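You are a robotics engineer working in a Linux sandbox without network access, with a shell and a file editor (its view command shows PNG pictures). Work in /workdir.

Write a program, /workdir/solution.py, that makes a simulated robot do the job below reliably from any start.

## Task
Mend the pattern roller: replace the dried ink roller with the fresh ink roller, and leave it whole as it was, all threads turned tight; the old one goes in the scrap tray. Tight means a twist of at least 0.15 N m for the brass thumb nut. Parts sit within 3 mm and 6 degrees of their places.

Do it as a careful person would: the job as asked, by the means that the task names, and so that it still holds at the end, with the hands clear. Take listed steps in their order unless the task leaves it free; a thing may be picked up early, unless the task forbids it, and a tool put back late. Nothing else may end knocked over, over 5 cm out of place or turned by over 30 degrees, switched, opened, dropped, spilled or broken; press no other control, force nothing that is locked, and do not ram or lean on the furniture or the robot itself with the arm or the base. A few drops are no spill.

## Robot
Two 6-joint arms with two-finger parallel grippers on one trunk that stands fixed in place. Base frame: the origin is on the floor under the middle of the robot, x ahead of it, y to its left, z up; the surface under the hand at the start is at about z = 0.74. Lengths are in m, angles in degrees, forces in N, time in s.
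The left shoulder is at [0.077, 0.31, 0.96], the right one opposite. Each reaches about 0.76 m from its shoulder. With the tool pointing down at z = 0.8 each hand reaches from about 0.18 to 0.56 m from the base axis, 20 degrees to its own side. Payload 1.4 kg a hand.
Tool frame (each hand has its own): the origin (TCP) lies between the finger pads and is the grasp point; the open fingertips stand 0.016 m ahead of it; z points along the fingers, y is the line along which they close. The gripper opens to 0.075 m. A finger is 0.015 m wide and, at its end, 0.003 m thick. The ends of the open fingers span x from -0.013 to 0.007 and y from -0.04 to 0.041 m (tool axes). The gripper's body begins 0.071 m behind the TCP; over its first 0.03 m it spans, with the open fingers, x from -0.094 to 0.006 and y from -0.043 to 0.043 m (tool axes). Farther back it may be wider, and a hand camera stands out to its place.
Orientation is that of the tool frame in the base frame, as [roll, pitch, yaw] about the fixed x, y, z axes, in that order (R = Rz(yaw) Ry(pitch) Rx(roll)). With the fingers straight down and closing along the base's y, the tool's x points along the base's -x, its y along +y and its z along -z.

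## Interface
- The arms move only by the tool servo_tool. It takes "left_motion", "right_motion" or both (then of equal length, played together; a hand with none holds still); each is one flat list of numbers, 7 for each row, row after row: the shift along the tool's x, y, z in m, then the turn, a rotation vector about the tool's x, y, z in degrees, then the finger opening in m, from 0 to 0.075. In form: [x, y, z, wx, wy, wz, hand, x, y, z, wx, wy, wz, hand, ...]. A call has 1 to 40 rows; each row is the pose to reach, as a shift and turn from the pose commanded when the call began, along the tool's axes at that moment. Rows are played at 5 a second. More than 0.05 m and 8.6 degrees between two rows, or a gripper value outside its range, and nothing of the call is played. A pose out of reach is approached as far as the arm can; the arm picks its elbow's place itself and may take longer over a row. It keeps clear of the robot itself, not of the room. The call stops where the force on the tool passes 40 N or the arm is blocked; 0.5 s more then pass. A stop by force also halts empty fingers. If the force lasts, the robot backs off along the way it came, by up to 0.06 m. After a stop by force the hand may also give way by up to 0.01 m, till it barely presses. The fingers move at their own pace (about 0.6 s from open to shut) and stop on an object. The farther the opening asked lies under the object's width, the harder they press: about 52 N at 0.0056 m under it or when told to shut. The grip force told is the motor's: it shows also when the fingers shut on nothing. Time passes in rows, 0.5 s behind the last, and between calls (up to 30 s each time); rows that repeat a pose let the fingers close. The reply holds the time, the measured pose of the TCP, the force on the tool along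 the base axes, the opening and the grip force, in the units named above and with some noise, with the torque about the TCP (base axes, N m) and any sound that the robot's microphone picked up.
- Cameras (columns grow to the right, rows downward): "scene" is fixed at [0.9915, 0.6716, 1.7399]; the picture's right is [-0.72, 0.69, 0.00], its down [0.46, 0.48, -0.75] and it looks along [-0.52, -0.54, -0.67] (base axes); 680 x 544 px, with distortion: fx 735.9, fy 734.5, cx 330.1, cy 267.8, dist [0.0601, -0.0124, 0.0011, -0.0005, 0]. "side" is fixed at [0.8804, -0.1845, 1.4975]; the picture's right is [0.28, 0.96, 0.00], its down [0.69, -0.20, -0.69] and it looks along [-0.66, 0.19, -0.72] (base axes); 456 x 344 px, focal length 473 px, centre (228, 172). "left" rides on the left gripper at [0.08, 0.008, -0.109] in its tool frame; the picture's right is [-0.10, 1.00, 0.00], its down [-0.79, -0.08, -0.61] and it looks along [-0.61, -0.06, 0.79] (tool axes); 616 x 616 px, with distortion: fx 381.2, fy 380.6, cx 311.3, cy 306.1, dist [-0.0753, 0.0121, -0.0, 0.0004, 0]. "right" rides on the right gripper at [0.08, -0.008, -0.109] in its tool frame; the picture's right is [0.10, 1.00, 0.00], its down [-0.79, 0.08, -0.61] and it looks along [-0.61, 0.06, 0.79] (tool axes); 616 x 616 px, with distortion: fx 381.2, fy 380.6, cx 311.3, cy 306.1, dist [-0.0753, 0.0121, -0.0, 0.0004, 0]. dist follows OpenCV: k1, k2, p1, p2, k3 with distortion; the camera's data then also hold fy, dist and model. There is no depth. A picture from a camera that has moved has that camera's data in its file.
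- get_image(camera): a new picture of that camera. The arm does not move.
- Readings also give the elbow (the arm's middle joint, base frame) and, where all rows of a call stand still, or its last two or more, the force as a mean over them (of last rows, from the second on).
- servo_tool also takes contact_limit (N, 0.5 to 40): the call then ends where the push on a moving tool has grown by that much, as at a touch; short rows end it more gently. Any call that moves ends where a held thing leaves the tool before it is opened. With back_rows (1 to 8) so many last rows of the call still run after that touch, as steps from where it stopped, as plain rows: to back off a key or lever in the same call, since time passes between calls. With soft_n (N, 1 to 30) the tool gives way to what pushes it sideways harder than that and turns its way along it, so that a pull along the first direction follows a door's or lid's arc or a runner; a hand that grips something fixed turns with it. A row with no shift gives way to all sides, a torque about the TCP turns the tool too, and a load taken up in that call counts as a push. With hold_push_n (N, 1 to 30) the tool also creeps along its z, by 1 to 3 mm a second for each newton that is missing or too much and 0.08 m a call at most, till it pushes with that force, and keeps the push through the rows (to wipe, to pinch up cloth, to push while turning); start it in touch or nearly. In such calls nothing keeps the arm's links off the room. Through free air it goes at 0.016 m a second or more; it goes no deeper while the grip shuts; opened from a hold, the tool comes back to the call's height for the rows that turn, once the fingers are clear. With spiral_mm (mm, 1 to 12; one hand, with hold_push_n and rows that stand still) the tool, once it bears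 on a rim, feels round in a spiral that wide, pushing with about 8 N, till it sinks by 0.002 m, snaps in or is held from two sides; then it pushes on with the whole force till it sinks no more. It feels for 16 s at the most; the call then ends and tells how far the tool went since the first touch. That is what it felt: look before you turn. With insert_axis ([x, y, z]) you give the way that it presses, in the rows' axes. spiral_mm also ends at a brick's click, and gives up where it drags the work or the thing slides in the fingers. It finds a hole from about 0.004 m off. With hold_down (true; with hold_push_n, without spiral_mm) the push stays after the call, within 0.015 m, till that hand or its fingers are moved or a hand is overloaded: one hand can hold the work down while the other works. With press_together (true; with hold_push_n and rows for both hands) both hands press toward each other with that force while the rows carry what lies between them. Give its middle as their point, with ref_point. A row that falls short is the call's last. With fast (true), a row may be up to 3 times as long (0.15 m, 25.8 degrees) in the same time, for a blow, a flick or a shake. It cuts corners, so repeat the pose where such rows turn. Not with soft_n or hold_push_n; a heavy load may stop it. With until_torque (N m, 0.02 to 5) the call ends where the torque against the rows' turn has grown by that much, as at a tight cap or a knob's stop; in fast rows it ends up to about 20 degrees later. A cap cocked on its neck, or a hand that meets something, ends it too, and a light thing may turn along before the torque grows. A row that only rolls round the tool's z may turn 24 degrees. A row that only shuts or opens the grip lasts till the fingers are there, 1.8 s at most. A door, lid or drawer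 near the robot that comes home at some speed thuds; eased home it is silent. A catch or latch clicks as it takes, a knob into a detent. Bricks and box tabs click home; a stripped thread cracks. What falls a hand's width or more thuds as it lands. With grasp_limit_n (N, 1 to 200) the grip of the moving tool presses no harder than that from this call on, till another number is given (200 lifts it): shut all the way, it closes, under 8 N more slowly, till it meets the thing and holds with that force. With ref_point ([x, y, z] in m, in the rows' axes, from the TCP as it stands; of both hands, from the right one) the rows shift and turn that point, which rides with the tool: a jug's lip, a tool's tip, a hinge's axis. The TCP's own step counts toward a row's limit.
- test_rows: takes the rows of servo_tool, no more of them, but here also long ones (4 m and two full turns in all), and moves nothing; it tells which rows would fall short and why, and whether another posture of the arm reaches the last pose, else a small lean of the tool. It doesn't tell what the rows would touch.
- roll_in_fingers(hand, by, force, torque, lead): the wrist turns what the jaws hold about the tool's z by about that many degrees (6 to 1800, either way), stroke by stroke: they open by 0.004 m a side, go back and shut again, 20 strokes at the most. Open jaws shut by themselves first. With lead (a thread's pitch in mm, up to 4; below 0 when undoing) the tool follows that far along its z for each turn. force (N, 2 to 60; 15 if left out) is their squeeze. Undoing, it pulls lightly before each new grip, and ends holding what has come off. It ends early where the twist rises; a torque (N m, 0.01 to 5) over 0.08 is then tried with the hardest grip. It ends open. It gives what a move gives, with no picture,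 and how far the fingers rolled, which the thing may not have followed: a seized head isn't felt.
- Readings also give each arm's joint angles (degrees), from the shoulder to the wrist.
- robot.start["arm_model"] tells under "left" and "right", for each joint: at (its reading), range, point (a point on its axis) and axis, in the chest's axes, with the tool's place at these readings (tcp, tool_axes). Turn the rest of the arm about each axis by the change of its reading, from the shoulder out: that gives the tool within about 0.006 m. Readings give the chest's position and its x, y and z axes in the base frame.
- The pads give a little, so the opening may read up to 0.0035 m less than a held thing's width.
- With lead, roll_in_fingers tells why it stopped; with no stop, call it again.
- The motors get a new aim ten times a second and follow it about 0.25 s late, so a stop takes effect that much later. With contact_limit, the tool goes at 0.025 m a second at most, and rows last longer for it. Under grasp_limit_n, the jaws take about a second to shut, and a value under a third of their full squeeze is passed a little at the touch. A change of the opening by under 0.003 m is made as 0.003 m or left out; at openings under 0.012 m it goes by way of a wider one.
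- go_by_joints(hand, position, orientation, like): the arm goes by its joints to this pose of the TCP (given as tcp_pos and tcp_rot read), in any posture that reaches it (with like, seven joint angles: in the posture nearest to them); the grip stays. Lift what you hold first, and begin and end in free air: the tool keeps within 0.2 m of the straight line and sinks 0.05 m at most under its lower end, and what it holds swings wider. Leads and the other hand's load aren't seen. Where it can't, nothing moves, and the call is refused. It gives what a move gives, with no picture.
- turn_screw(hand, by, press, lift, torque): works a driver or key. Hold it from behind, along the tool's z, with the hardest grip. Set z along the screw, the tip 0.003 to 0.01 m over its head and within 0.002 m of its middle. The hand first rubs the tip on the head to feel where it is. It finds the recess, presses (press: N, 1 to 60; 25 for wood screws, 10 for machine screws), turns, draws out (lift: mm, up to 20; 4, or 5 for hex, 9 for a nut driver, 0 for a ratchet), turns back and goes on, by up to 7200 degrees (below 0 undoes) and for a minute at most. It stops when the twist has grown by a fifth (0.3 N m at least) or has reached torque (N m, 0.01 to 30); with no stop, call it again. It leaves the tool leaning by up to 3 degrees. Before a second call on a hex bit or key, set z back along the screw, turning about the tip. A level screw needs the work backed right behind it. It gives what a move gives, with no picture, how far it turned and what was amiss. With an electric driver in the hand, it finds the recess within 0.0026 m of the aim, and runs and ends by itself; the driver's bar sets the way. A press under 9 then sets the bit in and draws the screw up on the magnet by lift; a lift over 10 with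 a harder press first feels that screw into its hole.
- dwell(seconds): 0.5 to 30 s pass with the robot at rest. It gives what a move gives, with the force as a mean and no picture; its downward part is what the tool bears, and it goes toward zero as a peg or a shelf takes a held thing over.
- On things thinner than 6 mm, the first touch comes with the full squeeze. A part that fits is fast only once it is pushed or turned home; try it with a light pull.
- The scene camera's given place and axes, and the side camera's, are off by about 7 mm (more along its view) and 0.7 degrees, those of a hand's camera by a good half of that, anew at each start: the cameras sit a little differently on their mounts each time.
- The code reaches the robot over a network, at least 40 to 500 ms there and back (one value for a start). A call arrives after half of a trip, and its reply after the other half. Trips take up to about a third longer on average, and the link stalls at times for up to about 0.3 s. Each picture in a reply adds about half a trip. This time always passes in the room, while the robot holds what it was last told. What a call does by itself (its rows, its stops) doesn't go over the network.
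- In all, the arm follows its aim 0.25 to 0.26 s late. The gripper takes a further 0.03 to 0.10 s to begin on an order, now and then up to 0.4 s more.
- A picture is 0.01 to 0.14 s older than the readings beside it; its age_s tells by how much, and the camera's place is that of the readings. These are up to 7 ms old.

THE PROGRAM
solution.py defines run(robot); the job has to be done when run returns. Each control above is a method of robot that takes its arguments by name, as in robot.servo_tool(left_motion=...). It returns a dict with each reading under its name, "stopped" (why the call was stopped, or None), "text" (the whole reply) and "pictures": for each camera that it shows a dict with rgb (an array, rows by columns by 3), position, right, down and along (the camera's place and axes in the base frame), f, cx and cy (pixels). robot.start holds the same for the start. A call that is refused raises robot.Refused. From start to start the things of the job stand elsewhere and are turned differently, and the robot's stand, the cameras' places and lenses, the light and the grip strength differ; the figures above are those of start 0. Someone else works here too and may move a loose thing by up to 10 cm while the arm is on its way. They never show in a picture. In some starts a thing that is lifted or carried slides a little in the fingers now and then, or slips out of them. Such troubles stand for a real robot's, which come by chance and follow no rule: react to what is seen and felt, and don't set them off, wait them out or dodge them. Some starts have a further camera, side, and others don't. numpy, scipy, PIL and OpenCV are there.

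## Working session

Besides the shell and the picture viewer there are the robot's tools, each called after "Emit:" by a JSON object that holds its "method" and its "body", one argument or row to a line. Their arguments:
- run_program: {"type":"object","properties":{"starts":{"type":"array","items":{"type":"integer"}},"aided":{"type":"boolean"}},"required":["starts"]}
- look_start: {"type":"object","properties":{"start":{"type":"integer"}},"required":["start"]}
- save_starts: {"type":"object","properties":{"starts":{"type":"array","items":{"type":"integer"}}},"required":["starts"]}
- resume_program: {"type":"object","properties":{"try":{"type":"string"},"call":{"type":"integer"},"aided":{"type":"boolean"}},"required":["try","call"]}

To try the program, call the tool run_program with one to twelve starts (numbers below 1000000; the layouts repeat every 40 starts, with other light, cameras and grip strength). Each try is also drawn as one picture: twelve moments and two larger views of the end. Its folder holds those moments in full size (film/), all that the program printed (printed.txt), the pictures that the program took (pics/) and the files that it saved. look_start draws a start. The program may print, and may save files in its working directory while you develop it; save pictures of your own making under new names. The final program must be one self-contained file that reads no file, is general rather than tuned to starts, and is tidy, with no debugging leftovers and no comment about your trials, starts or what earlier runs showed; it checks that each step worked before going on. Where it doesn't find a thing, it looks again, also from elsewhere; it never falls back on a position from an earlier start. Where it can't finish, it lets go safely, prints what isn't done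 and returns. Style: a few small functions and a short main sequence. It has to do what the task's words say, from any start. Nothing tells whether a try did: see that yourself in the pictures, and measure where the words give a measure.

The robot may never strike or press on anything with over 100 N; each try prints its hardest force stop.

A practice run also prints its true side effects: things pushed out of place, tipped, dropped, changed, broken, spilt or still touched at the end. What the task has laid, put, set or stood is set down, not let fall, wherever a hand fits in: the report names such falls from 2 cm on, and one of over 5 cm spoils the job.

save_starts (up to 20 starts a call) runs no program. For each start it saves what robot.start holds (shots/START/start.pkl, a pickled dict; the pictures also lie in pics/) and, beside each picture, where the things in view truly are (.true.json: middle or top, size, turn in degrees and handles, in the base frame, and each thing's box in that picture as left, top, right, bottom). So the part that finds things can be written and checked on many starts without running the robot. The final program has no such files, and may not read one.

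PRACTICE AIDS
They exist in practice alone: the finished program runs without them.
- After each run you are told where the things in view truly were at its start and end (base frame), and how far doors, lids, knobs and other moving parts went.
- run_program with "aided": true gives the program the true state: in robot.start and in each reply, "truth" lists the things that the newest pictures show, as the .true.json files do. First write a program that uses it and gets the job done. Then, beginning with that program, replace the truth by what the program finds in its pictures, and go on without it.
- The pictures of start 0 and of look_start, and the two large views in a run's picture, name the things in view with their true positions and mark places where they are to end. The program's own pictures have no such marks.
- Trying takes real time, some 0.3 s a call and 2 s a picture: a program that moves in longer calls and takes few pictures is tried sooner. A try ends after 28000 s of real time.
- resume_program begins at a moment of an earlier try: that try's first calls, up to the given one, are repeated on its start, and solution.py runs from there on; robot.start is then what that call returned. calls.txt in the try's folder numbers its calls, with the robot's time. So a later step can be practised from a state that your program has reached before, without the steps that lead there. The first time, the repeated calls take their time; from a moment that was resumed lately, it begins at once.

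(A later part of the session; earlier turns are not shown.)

```bash
cd /workdir; ls; ls dev; wc -l dev/p_*.py; cat dev/mk.sh; cat dev/final.py
```

```text
dev
pics
runs
shots
solution.py
start0
tab.py
v
ba.py
ba2.py
bak
bak2
bak3
bak4
bak5
base.py
common.py
devlib.py
e1.py
e2.py
e3.py
e4.py
e5.py
e6.py
ed.py
final.py
final_solution.py
fing.pkl
geo.py
kin.py
last.sh
load.py
mk.sh
model0.py
mont.py
o1
o2
old_geom.py
old_hand.py
old_model.py
old_track.py
p_bench.py
p_geom.py
p_hand.py
p_head.py
p_job.py
p_model.py
p_plan.py
p_track.py
par.sh
rec.py
reg.py
sum.py
t1.py
t10.py
t11.py
t12.py
t13.py
t14.py
t15.py
t16.py
t17.py
t18.py
t19.py
t2.py
t20.py
t21.py
t22.py
t23.py
t24.py
t25.py
t26.py
t3.py
t30.py
t31.py
t32.py
t33.py
t34.py
t35.py
t36.py
t37.py
t38.py
t4.py
t40.py
t41.py
t42.py
t43.py
t44.py
t45.py
t46.py
t47.py
t48.py
t49.py
t5.py
t50.py
t51.py
t52.py
t53.py
t54.py
t55.py
t56.py
t57.py
t58.py
t59.py
t6.py
t60.py
t61.py
t7.py
t8.py
t9.py
views.pkl
vis0.py
vw.py
x1.py
x2.py
x_drop.py
x_flip.py
x_un.py
x_wrist.py
  196 dev/p_bench.py
   87 dev/p_geom.py
  227 dev/p_hand.py
    7 dev/p_head.py
  544 dev/p_job.py
  110 dev/p_model.py
  158 dev/p_plan.py
  211 dev/p_track.py
 1540 total
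cd /workdir/dev; cat p_geom.py p_track.py p_model.py p_hand.py p_bench.py p_plan.py p_job.py $1 devlib.py rec.py > ../solution.py; cd ..; python3 -c "import solution"
import re,ast,collections
parts=[open('/workdir/dev/p_%s.py'%p).read() for p in 'head geom track model hand bench plan job'.split()]
s='\n'.join(l for l in ''.join(parts).split('\n') if not l.rstrip().endswith('#D')).rstrip()+'\n'
open('/workdir/dev/final_solution.py','w').write(s)
t=ast.parse(s); names=collections.Counter(re.findall(r'[A-Za-z_]\w*',s))
defs=set()
for n in ast.walk(t):
    if isinstance(n,(ast.FunctionDef,ast.ClassDef)): defs.add(n.name)
    if isinstance(n,ast.Name) and isinstance(n.ctx,ast.Store): defs.add(n.id)
    if isinstance(n,ast.arg): defs.add(n.arg)
    if isinstance(n,ast.alias): defs.add(n.asname or n.name)
import builtins
print('once:',[d for d in defs if names[d]==1])
print('undefined:',{n.id for n in ast.walk(t) if isinstance(n,ast.Name) and n.id not in defs and not hasattr(builtins,n.id)})
print('long:',[(i+1,len(l)) for i,l in enumerate(s.split('\n')) if len(l)>120]); print(s.count('\n'),'lines')
for f in ast.walk(t):
    if isinstance(f,ast.FunctionDef):
        st={n.id for n in ast.walk(f) if isinstance(n,ast.Name) and isinstance(n.ctx,ast.Store)}|{a.arg for a in f.args.args}; ld={n.id for n in ast.walk(f) if isinstance(n,ast.Name) and isinstance(n.ctx,ast.Load)}
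        if st-ld-{'_','self'}: print('unused in',f.name,st-ld-{'_','self'})
```

```bash
cd /workdir/dev; python3 final.py; sed -n 1,520p final_solution.py
```

```text
once: ['run']
undefined: {'trouble'}
long: []
1511 lines
unused in rim {'place', 'eye'}
"""Mends the pattern roller.

Thumb nut and side plate come off, the dried ink roller goes into the scrap tray, the fresh one onto
its axle, and plate and nut go back on. The motors' readings are too coarse for these fits, so the
hands' cameras steer: the outlines of the things are laid on the pictures' edges, which tells where
the hand, the work and the load truly are.
"""
from collections import namedtuple
from contextlib import suppress
from operator import itemgetter

import cv2
import numpy as np
from scipy.ndimage import gaussian_filter1d
from scipy.spatial import ConvexHull
from scipy.spatial.transform import Rotation

MM = 0.001
DEG = np.pi / 180
UP = np.array([0.0, 0.0, 1.0])
HERE = np.eye(4)
inv = np.linalg.inv
norm = np.linalg.norm
first = itemgetter(0)


class Trouble(Exception):
    """A step that can't be finished."""


class Slip(Exception):
    """The load has left the fingers."""


# ---------------------------------------------------------------- poses

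def turn(vector):
    return cv2.Rodrigues(np.asarray(vector, float))[0]


def turn_of(matrix):
    return Rotation.from_matrix(matrix[:3, :3]).as_rotvec()


def pose(place=(0, 0, 0), axes=np.eye(3)):
    matrix = np.eye(4)
    matrix[:3, :3], matrix[:3, 3] = axes, place
    return matrix


def standing(place, yaw=0.0, tilt=0.0):
    return pose(place, turn(UP * yaw * DEG) @ turn([0, tilt * DEG, 0]))


def apply(matrix, points):
    return np.asarray(points) @ matrix[:3, :3].T + matrix[:3, 3]


def twist(step, pivot):
    """The motion that shifts by step[:3] and turns by step[3:], in the axes of the pivot pose."""
    return pivot @ pose(step[:3], turn(step[3:])) @ inv(pivot)


def shifted(place, step):
    return pose(place[:3, 3] + step[:3], turn(step[3:]) @ place[:3, :3])


def gap(goal, now):
    """The step by which one pose is shifted to another."""
    return np.r_[goal[:3, 3] - now[:3, 3], turn_of(goal[:3, :3] @ now[:3, :3].T)]


def raised(place, height):
    return pose(UP * height) @ place


def bearing(vector):
    return np.arctan2(vector[1], vector[0]) / DEG


def slope_of(place):
    """The angle between a pose's z and the upward line."""
    return np.arccos(np.clip(place[2, 2], -1, 1)) / DEG


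def tilt_of(place):
    return min(slope_of(place), 180 - slope_of(place))


def spread(*values):
    """Expected errors: three shifts in mm and three turns in degrees."""
    return np.array(values) * np.repeat([MM, DEG], 3)


# ---------------------------------------------------------------- fitting shapes to pictures

class Solid:
    """A convex shape. `paint` holds up to three weightings of log(r, g, b) that make it stand out by about 1."""

    def __init__(self, points, paint=None, weight=1.0, hollow=False):
        self.points, self.paint, self.weight, self.hollow = np.array(points, float), paint, weight, hollow
        self.faces = np.unique(ConvexHull(self.points).equations.round(7), axis=0)
        random = np.random.default_rng(0)
        ends, share = self.points[random.integers(len(points), size=(2, 200))], random.random((200, 1))
        self.cloud = np.vstack([self.points, ends[0] * share + ends[1] * (1 - share)])

    def rim(self, place, eye):
        """Pairs of corner numbers round the outline, as seen from above."""
        rays = apply(place, self.points) - eye
        flat = rays[:, :2] / np.maximum(-rays[:, 2:], MM)
        ring = ConvexHull(flat).vertices
        return np.c_[ring, np.roll(ring, -1)]

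    def hides(self, place, eye, points):
        eye, points = apply(inv(place), eye), apply(inv(place), points)
        depth = points @ self.faces[:, :3].T + self.faces[:, 3] + 0.3 * MM
        rate = (eye - points) @ self.faces[:, :3].T + 1e-12
        cross = -depth / rate
        enter = np.where(rate < 0, cross, 0).max(1)
        return np.maximum(enter, 0) < np.where(rate > 0, cross, 1).min(1)


class Picture:
    """One picture with its lens; `place` is the camera's pose in the frame one works in."""

    def __init__(self, data):
        self.rgb = data["rgb"].astype(np.float32)
        self.log = np.log(cv2.GaussianBlur(self.rgb, (0, 0), 0.8) + 12)
        self.focus = np.array([data["f"], data.get("fy", data["f"])])
        self.centre = np.array([data["cx"], data["cy"]])
        self.dist = np.array(data.get("dist", np.zeros(5)), float)
        axes = np.array([data["right"], data["down"], data["along"]]).T
        self.place = pose(data["position"], Rotation.from_matrix(axes).as_matrix())
        self.free = np.ones(self.rgb.shape[:2], np.uint8)

    def pixels(self, points):
        local = apply(inv(self.place), points)
        x, y = np.moveaxis(local[..., :2] / np.maximum(local[..., 2:], MM), -1, 0).clip(-1.5, 1.5)
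        k1, k2, p1, p2, k3 = self.dist
        r = x * x + y * y
        gain = 1 + r * (k1 + r * (k2 + r * k3))
        bent = [x * gain + 2 * p1 * x * y + p2 * (r + 2 * x * x),
                y * gain + p1 * (r + 2 * y * y) + 2 * p2 * x * y]
        return np.stack(bent, -1) * self.focus + self.centre

    def on_level(self, pixels, height):
        """Where the rays through these pixels meet a level plane."""
        flat = (np.reshape(pixels, (-1, 1, 2)) - self.centre) / self.focus
        flat = cv2.undistortPoints(flat, np.eye(3), self.dist).reshape(-1, 2)
        rays = np.c_[flat, np.ones(len(flat))] @ self.place[:3, :3].T
        eye = self.place[:3, 3]
        return eye + rays * ((height - eye[2]) / np.minimum(rays[:, 2], -0.02))[:, None]

    def shows(self, pixels, margin=4):
        size = np.array(self.free.shape[::-1])
        u, v = np.clip(pixels, 0, size - 1).astype(int).T
        return ((pixels > margin) & (pixels < size - 1 - margin)).all(1) & (self.free[v, u] > 0)

    def blobs(self, colour, height):
        """Middle, bearing and spread on a level plane of the largest patches of this colour."""
        red, green, blue = np.moveaxis(self.log, -1, 0)
        tones = np.stack([red - green, blue - green, green - np.percentile(green, 75)], -1)
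        for tone in np.reshape(colour[0], (-1, 3)):
            like = (norm((tones - tone) / colour[1], axis=2) < 1) & (self.free > 0)
            _, labels, stats, _ = cv2.connectedComponentsWithStats(like.astype(np.uint8))
            for label in 1 + np.argsort(-stats[1:, 4])[:12]:
                if stats[label, 4] >= 12:
                    points = self.on_level(np.argwhere(labels == label)[:, ::-1], height)
                    sizes, axes = np.linalg.eigh(np.cov(points[:, :2].T))
                    yield points.mean(0), bearing(axes[:, 1]), np.sqrt(sizes[1])

    def mask(self, points, margin=3):
        """Leaves out the part of the picture that these points span."""
        hull = cv2.convexHull(self.pixels(points).round().astype(np.int32))
        cv2.fillConvexPoly(self.free, hull, 0)
        cv2.polylines(self.free, [hull], True, 0, 2 * margin)

    @staticmethod
    def read(image, pixels):
        u, v = np.moveaxis(pixels.astype(np.float32), -1, 0)
        return cv2.remap(image, u, v, cv2.INTER_LINEAR, borderMode=cv2.BORDER_REPLICATE)


class Outline:
    """Points along the visible outline of placed solids, with their outward normals in a picture."""

    def __init__(self, picture, solids, others=(), spacing=3.0):
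        eye, rows = picture.place[:3, 3], []
        for number, (solid, place) in enumerate(solids):
            if solid.paint is None:
                continue
            pairs = solid.rim(place, eye)
            a, b = apply(place, solid.points[pairs.T])
            length = norm(b - a, axis=1) / norm((a + b) / 2 - eye, axis=1) * picture.focus[0]
            ends = np.r_[0, np.cumsum(length)]
            at = np.arange(spacing / 2, ends[-1], spacing)
            side = np.searchsorted(ends, at) - 1
            share = (at - ends[side]) / length[side]
            along = (b - a)[side]
            rows.append(np.c_[a[side] + along * share[:, None], along / norm(along, axis=1)[:, None],
                              np.tile([*np.resize(solid.paint, 9), solid.weight, number], (len(at), 1))])
        whole, rows = len(rows[0]), np.vstack(rows)
        rows = rows[picture.shows(picture.pixels(rows[:, :3]))]
        for solid, place in [*solids, *others]:
            if len(rows) and not solid.hollow:
                rows = rows[~solid.hides(place, eye, rows[:, :3])]
        self.points, self.paint = rows[:, :3], rows[:, 6:15].reshape(-1, 3, 3)
        self.weight, self.number = rows[:, 15], rows[:, 16].astype(int)
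        self.pixels, self.shown = picture.pixels(self.points), (self.number == 0).sum() / max(whole, 1)
        along = picture.pixels(self.points + rows[:, 3:6] * 1e-5) - self.pixels
        self.normal = np.c_[-along[:, 1], along[:, 0]] / (norm(along, axis=1)[:, None] + 1e-12)
        self.picture = picture

    def slopes(self, pivot):
        """How far each point moves outward, in pixels, for each part of a twist about the pivot."""
        moved = [self.picture.pixels(apply(twist(step, pivot), self.points)) for step in np.eye(6) * 1e-5]
        return np.einsum("knc,nc->nk", moved - self.pixels, self.normal) / 1e-5

    def across(self, image, offsets):
        pixels = self.pixels[:, None] + self.normal[:, None] * offsets[..., None]
        return self.picture.read(image, pixels)

    def drops(self, strip, span):
        """How much the paint falls off outward, over `span` places of a strip of log colours."""
        level = np.einsum("ntc,nkc->knt", strip, self.paint)
        return (level[..., :-span] - level[..., span:]).max(0)

    def contrast(self, reach):
        """How much each place across the outline looks like the solid's edge, from 0 to 1."""
        offsets = np.arange(-reach - 2.0, reach + 3)
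        drops, free = self.drops(self.across(self.picture.log, offsets), 4), self.across(self.picture.free, offsets)
        return (drops * free[:, :-4] * free[:, 4:] * 1.5 - 0.2).clip(0, 1)

    def edges(self):
        """The edge's offset at each point to a fraction of a pixel, and how clear that edge is."""
        offsets = np.arange(-5, 5.1, 0.5)
        strip = gaussian_filter1d(self.across(self.picture.rgb, offsets), 1.2, axis=1)
        logs, change = np.log(strip + 12), norm(strip[:, 2:] - strip[:, :-2], axis=2)
        strength = change[:, 3:-3] * (self.drops(logs, 4)[:, 2:-2] * 3).clip(0, 1)
        rows, best = np.arange(len(strip)), (strength * np.exp(-(offsets[4:-4] / 4) ** 2)).argmax(1)
        a, b, c = (change[rows, best + k] for k in (2, 3, 4))
        shift = ((a - c) / np.minimum(2 * (a - 2 * b + c), -1e-6)).clip(-1, 1)
        return offsets[best + 4] + shift * 0.5, (self.drops(logs, 8)[rows, best] * 3 - 0.5).clip(0, 1)


def search(outline, slopes, spread, reach):
    """The twist that lays the outline best on edges up to `reach` pixels away."""
    score = outline.contrast(reach) * outline.weight[:, None]
    rows, random = np.arange(len(score)), np.random.default_rng(0)
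    best, width = np.zeros((1, len(spread))), reach / 4
    bend = slopes.T @ (slopes * outline.weight[:, None]) / outline.weight.sum()
    while width > 0.8:
        smooth = np.pad(gaussian_filter1d(score, width, axis=1), ((0, 0), (1, 1)))
        root = np.linalg.cholesky(inv(bend / (1.3 * width) ** 2 + np.diag(spread ** -2.0)))
        for _ in range(3):
            tries = best[random.integers(len(best), size=300)] + random.normal(size=(300, len(spread))) @ root.T
            tries = np.vstack([best, tries])
            where = (tries @ slopes.T + reach + 1.5).clip(0, 2 * reach + 2).astype(int)
            value = smooth[rows, where].sum(1) * np.exp(-0.01 * ((tries / spread) ** 2).sum(1))
            best = tries[np.argsort(-value)[:12]]
        width /= 1.7
    return best[0]


class Fit:
    """Moves bodies till their outlines lie on a picture's edges.

    A body is (placed solids, pivot pose, spread); the first one carries the others along.
    `motions` are the results, `match` is the share of the outline that found its edge.
    """

    def __init__(self, picture, bodies, reach=0, others=()):
        self.bodies, self.motions = bodies, [HERE] * len(bodies)
        self.owner = np.repeat(np.arange(len(bodies)), [len(body[0]) for body in bodies])
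        self.spread = np.concatenate([body[2] for body in bodies]) + 1e-7
        for span, cut in [(reach, 0), (reach // 3, 0), (0, 3.0), (0, 1.8), (0, 1.2)]:
            if not cut and span < 4:
                continue
            totals = [self.motions[0]] + [self.motions[0] @ motion for motion in self.motions[1:]]
            solids = [(solid, total @ place) for total, body in zip(totals, bodies) for solid, place in body[0]]
            self.outline = outline = Outline(picture, solids, others, 4.0 if span else 2.5)
            if len(outline.points) < 8:
                self.match = self.seen = 0
                return
            slopes = np.hstack([outline.slopes(total @ body[1]) * (self.owner[outline.number, None] * k == k * k)
                                for k, (total, body) in enumerate(zip(totals, bodies))])
            steps = search(outline, slopes, self.spread, span) if span else self.refine(slopes, cut)
            self.motions = [motion @ twist(step, body[1])
                            for motion, step, body in zip(self.motions, steps.reshape(-1, 6), bodies)]

    def refine(self, slopes, cut):
        so_far = np.concatenate([gap(inv(body[1]) @ motion @ body[1], HERE)
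                                 for motion, body in zip(self.motions, self.bodies)])
        offset, clear = self.outline.edges()
        step = np.zeros(len(so_far))
        for _ in range(6):
            miss = offset - slopes @ step
            weight = self.outline.weight * clear * (1 - (miss / cut).clip(-1, 1) ** 2) ** 2
            bend = slopes.T @ (slopes * weight[:, None]) + np.diag(self.spread ** -2.0)
            step = np.linalg.solve(bend, slopes.T @ (weight * offset) - so_far / self.spread ** 2)
        self.found = (abs(miss) < 1.2) & (clear > 0.3)
        self.match, self.seen = self.found.mean(), self.found.sum()
        return step


# ---------------------------------------------------------------- the things, in the work frame
# Its origin lies on the board's top under the ink roller's axle, y runs from handle to wheel.
# Shapes are given in mm.

TEAL, PURPLE, RED = np.array([[-1, 0.5, 0.5], [0, -1.2, 1.2], [1, -0.5, -0.5]])
WOOD, BROWN, BRASS = np.array([[1.7, 1.7, -3.4], [1.2, -0.2, -2], [0, 1.2, -1.2]])
WHITE, DARK, SHADE = np.array([[-0.6, 1, 0], [-0.4, -0.4, -0.4], [0, -1, -1]])
MAUVE, FACE = np.array([[-1, -1, 1.3], TEAL, -TEAL]), np.array([TEAL, -SHADE])


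def prism(outline, low, high):
    return np.vstack([np.c_[outline, np.full(len(outline), z)] for z in (low, high)]) * MM


def box(x0, x1, y0, y1, low, high):
    return prism([(x0, y0), (x1, y0), (x1, y1), (x0, y1)], low, high)


def arc(radius, x=0, y=0, start=0, end=352.5):
    angles = np.arange(start, end + 1, 7.5) * DEG
    return np.c_[x + radius * np.cos(angles), y + radius * np.sin(angles)]


def lathe(*rings, y=0):
    """A round shape from pairs of radius and height."""
    return np.vstack([prism(arc(radius, 0, y), height - 0.01, height) for radius, height in rings])


def roller(paint):
    body = lathe(*((radius, side * z) for side in (-1, 1) for radius, z in ((14.5, 11.1), (13.3, 12.3), (7, 12.7))))
    return [Solid(body, paint), *(Solid(lathe((radius, z)), colour) for z in (-12.75, 12.75)
                                  for radius, colour in ((7.1, -1.5 * DARK), (4.35, DARK)))]


BENCH_TOP, TABLE = 0.74, -9 * MM
STUD, WHEEL = -44.7, 43.9
CHEEK = np.vstack([arc(8, 8, 51.7, 0, 90), arc(8, -8, 51.7, 90, 180), arc(16, 0, -48.7, 180, 360)])
SQUARE = np.vstack([arc(12, 30.7 * x, 30.7 * y, start, start + 90)
                    for x, y, start in ((1, 1, 0), (-1, 1, 90), (-1, -1, 180), (1, -1, 270))])
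POSTS = {"nut": Solid(lathe((3.1, 36), (3.1, 51), (2, 52.8), y=STUD), -TEAL),
         "fresh": Solid(lathe((4.05, 6), (4.05, 35)), -TEAL)}
SHAPES = {
    "board": [Solid(box(-160, 39.7, -271.2, 168.8, -9, 0), WOOD, 0.3)],
    "stops": [Solid(prism(arc(3.5, -80.3, 119.2), 0, 11), BROWN, 2),
              *(Solid(box(-115.3, -65.5, y, y + 6.7, 0, 7.7), BROWN) for y in (-74.9, 5.4)),
              *(Solid(box(x, x + 7.7, y, y + 17.6, 0, 7.4), BROWN) for x in (-24.4, 16.7) for y in (-55.3, 33.1))],
    "frame": [Solid(lathe((25.2, 33.5), y=WHEEL), WHITE), Solid(lathe((28.5, 8), (28.5, 33), y=WHEEL)),
              Solid(prism(CHEEK, 0, 6), TEAL, 0.5), Solid(prism(CHEEK, 5.9, 6), FACE, 0.5),
              Solid(box(-13, 13, -58.8, -32.5, 6, 36)), Solid(box(-13, 13, -156, -58, 8, 34)),
              Solid(box(-10, 10, 59, 68, 0, 7.4)), *POSTS.values(),
              *(Solid(lathe((2.5, 34), (2.5, 41.5), (1.5, 43.5), y=y)) for y in (0, WHEEL))],
    "plate": [Solid(prism(CHEEK, -3, 3), TEAL), Solid(prism(CHEEK, 2.9, 3), FACE),
              *(Solid(lathe((radius, 3), y=y), SHADE, 2) for radius, y in ((3.45, STUD), (3, 0), (3, WHEEL)))],
    "nut": [Solid(lathe((7, -5), (11.1, -3.4), (11.9, -2.6), (11.9, 4.2), (11.1, 5)), BRASS),
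            *(Solid(lathe((3.23, z)), DARK) for z in (-5.02, 5.02))],
    "trunk": [Solid(box(-150, 153, -440, 440, -170, -110))],
    "old": roller(MAUVE),
    "fresh": roller(PURPLE),
    "tray": [Solid(np.vstack([prism(SQUARE * 0.95, -12, -11), prism(SQUARE, 8.5, 9.5)]), RED, hollow=True),
             Solid(prism(SQUARE * 0.9, -12, -8)),
             *(Solid(box(*sides, 4, 9.5)) for near in (-42, 38)
               for sides in ((near, near + 4, -35, 35), (-35, 35, near, near + 4)))],
}
# Middle and range of log(r / g), log(b / g) and brightness.
COLOURS = {"plate": ([-1.2, 0, -0.3], [0.55, 0.4, 3]), "nut": ([0.3, -1.1, -0.4], [0.35, 0.42, 3]),
           "old": ([0.1, 0.1, -0.7, 0.05, 0.08, -0.25], [0.18, 0.18, 0.5]), "fresh": ([0.5, 0.9, -1], [0.5, 0.55, 3]),
           "tray": ([1.5, -0.1, -1], [0.55, 0.4, 3])}
HALF = {name: abs(shapes[0].points).max(0) for name, shapes in SHAPES.items()}
SEATS = {"plate": pose(UP * 39 * MM), "nut": pose(np.array([0, STUD, 47.3]) * MM),
         "old": pose(UP * 21 * MM), "fresh": pose(UP * 21 * MM)}
FIXED = {"board": HERE, "stops": HERE}
ROUND = ("nut", "old", "fresh")
THREAD = 6 * MM
FLIP = standing((0, 0, 0), 0, 180)


def placed(places):
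    return [(solid, place) for name, place in places.items() for solid in SHAPES[name]]


class Relief:
    """The height of all that stands on the bench, on a millimetre grid."""

    def __init__(self, places):
        levels = np.full((1200, 1200), TABLE, np.float32)
        corners = [apply(place, solid.points) for solid, place in placed(places) if not solid.hollow]
        for points in sorted(corners, key=lambda points: points[:, 2].max()):
            cv2.fillConvexPoly(levels, cv2.convexHull(self.cells(points)), points[:, 2].max())
        self.levels = {0: levels}

    @staticmethod
    def cells(points):
        return (points[..., :2] / MM + 600).round().clip(0, 1199).astype(np.int32)

    def under(self, points, margin=0):
        """The height of what lies within `margin` mm under each point."""
        if margin not in self.levels:
            patch = cv2.getStructuringElement(cv2.MORPH_ELLIPSE, (2 * margin + 1, 2 * margin + 1))
            self.levels[margin] = cv2.dilate(self.levels[0], patch)
        u, v = self.cells(points).T
        return self.levels[margin][v, u]

    def over(self, points, margin=0):
        return (points[:, 2] - self.under(points, margin)).min()

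    def room(self, points):
        """The free space beside the points, in mm."""
        return next((margin for margin in (8, 5, 3, 1) if self.over(points, margin) > 0), 0)


# ---------------------------------------------------------------- the hands

JOINTS = [0, 1, 3, 4, 5, 6]
MOUNTS = {"left": pose([0.08, 0.008, -0.1094], turn(np.array([-28.43, -31.38, 91.76]) * DEG)),
          "right": pose([0.08, -0.008, -0.1094], turn(np.array([-30.56, -27.73, 81.09]) * DEG))}
FINGER = np.array([(-32.09, 1.14, -16.14), (-17.22, 0.13, 0.37), (-4.6, 0.15, 14.4), (5.81, 0.17, 14.34),
                   (6.42, 2.71, 14.49), (6.64, 7.55, -13.21), (6.76, 20.94, -45.44),
                   (7, 30, -65), (-45, 2, -60), (-6, 0, 16), (-6, 3, 16), (6.5, 0, 16), (6.5, 3, 16)]) * MM
FINGER_CLOUD, TIP = Solid(FINGER).cloud, FINGER[-4:]
BODY_CLOUD = np.vstack([Solid(box(-94, 8, -50, 50, -130, -68)).cloud,
                        apply(MOUNTS["left"], Solid(box(-24, 24, -24, 24, -26, 4)).cloud)])
PINCH = np.array([-1, 0, 9.5]) * MM


def tool(point, yaw, lean):
    """The tool's pose with the pinch at this point; it leans about the line the fingers close along."""
    axes = standing(point, yaw, -lean)[:3, :3] @ np.diag([-1.0, 1, -1])
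    return pose(point - axes @ PINCH, axes)


def yaw_of(place):
    return bearing(np.cross(place[:3, 1], UP))


def fingers(opening, points=FINGER):
    return [(points + [0, opening / 2, 0]) * [1, sign, 1] for sign in (1, -1)]


def width_of(name, play=0.0):
    return 2 * (HALF[name][0] + play)


def gripper(*openings):
    return np.vstack([BODY_CLOUD, *(part for opening in openings for part in fingers(opening, FINGER_CLOUD))])


def between(start, end, share):
    """A pose on the straight way between two, with the hand never turned through its back."""
    swing = UP * (yaw_of(end) - yaw_of(start)) * DEG
    rest = turn_of(turn(-swing) @ end[:3, :3] @ start[:3, :3].T)
    axes = turn(swing * share) @ turn(rest * share) @ start[:3, :3]
    return pose(apply(start, PINCH) * (1 - share) + apply(end, PINCH) * share - axes @ PINCH, axes)


class FingerEdge:
    """A finger's outline as the hand's camera sees it."""
    paint, weight, hollow = DARK, 1.0, True

    def __init__(self, points):
        self.points = points[:7][::-1] if points[0, 1] > 0 else points[:7]

    def rim(self, place, eye):
        return np.c_[0:6, 1:7]


class Linkage:
    """One arm's joints, for telling what it reaches; the hand is never rolled fully backwards."""

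    def __init__(self, start, side):
        model = start["arm_model"][side]
        chest = pose(start["chest position"], np.transpose(start["chest axes"]))
        self.rest, self.range = np.radians(model["at"])[JOINTS], np.radians(model["range"])[JOINTS]
        self.range[-1, 0] += 15 * DEG
        self.points = apply(chest, np.array(model["point"])[JOINTS])
        self.axes = np.array(model["axis"])[JOINTS] @ chest[:3, :3].T
        self.axes /= norm(self.axes, axis=1)[:, None]
        self.tool = chest @ pose(model["tcp"], Rotation.from_matrix(np.transpose(model["tool_axes"])).as_matrix())

    def forward(self, angles):
        motion, axes, points = HERE, [], []
        for axis, point, angle in zip(self.axes, self.points, angles - self.rest):
            axes.append(motion[:3, :3] @ axis)
            points.append(apply(motion, point))
            motion = motion @ twist(np.r_[0, 0, 0, axis * angle], pose(point))
        place = motion @ self.tool
        return place, np.c_[np.cross(axes, place[:3, 3] - points), axes].T

    def solve(self, goal):
        """The joint angles that come nearest to a pose, and whether they reach it."""
        angles, scale = self.rest, np.repeat([1, 0.2], 3)
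        for _ in range(14):
            place, slopes = self.forward(angles)
            miss, slopes = gap(goal, place) * scale, slopes * scale[:, None]
            if norm(miss) < 0.3 * MM:
                return angles, True
            step = np.linalg.solve(slopes.T @ slopes + 1e-4 * np.eye(6), slopes.T @ miss)
            angles = np.clip(angles + step * min(1, 0.6 / abs(step).max()), *self.range.T)
        return angles, False

    def spare(self, goal):
        """Degrees left to the nearest joint limit or to a stretched elbow; below 0 if out of reach."""
        angles, reached = self.solve(goal)
        room = np.r_[angles - self.range[:, 0], self.range[:, 1] - angles] / DEG
        return min(room.min(), (angles[2] / DEG - 25) / 2) if reached else -1.0


class Hand:
    """One hand. `read` is its pose by the motors, `error` what its camera adds to that, `aim` its command."""

    def __init__(self, bench, side):
        self.bench, self.robot, self.side, self.reply = bench, bench.robot, side, bench.robot.start
        self.linkage = Linkage(self.reply, side)
        self.mount, self.error = MOUNTS[side], np.zeros(6)
        self.sent, self.grip, self.checked = bench.work @ self.read, self.opening, None
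        self.load, self.hold = None, HERE
```

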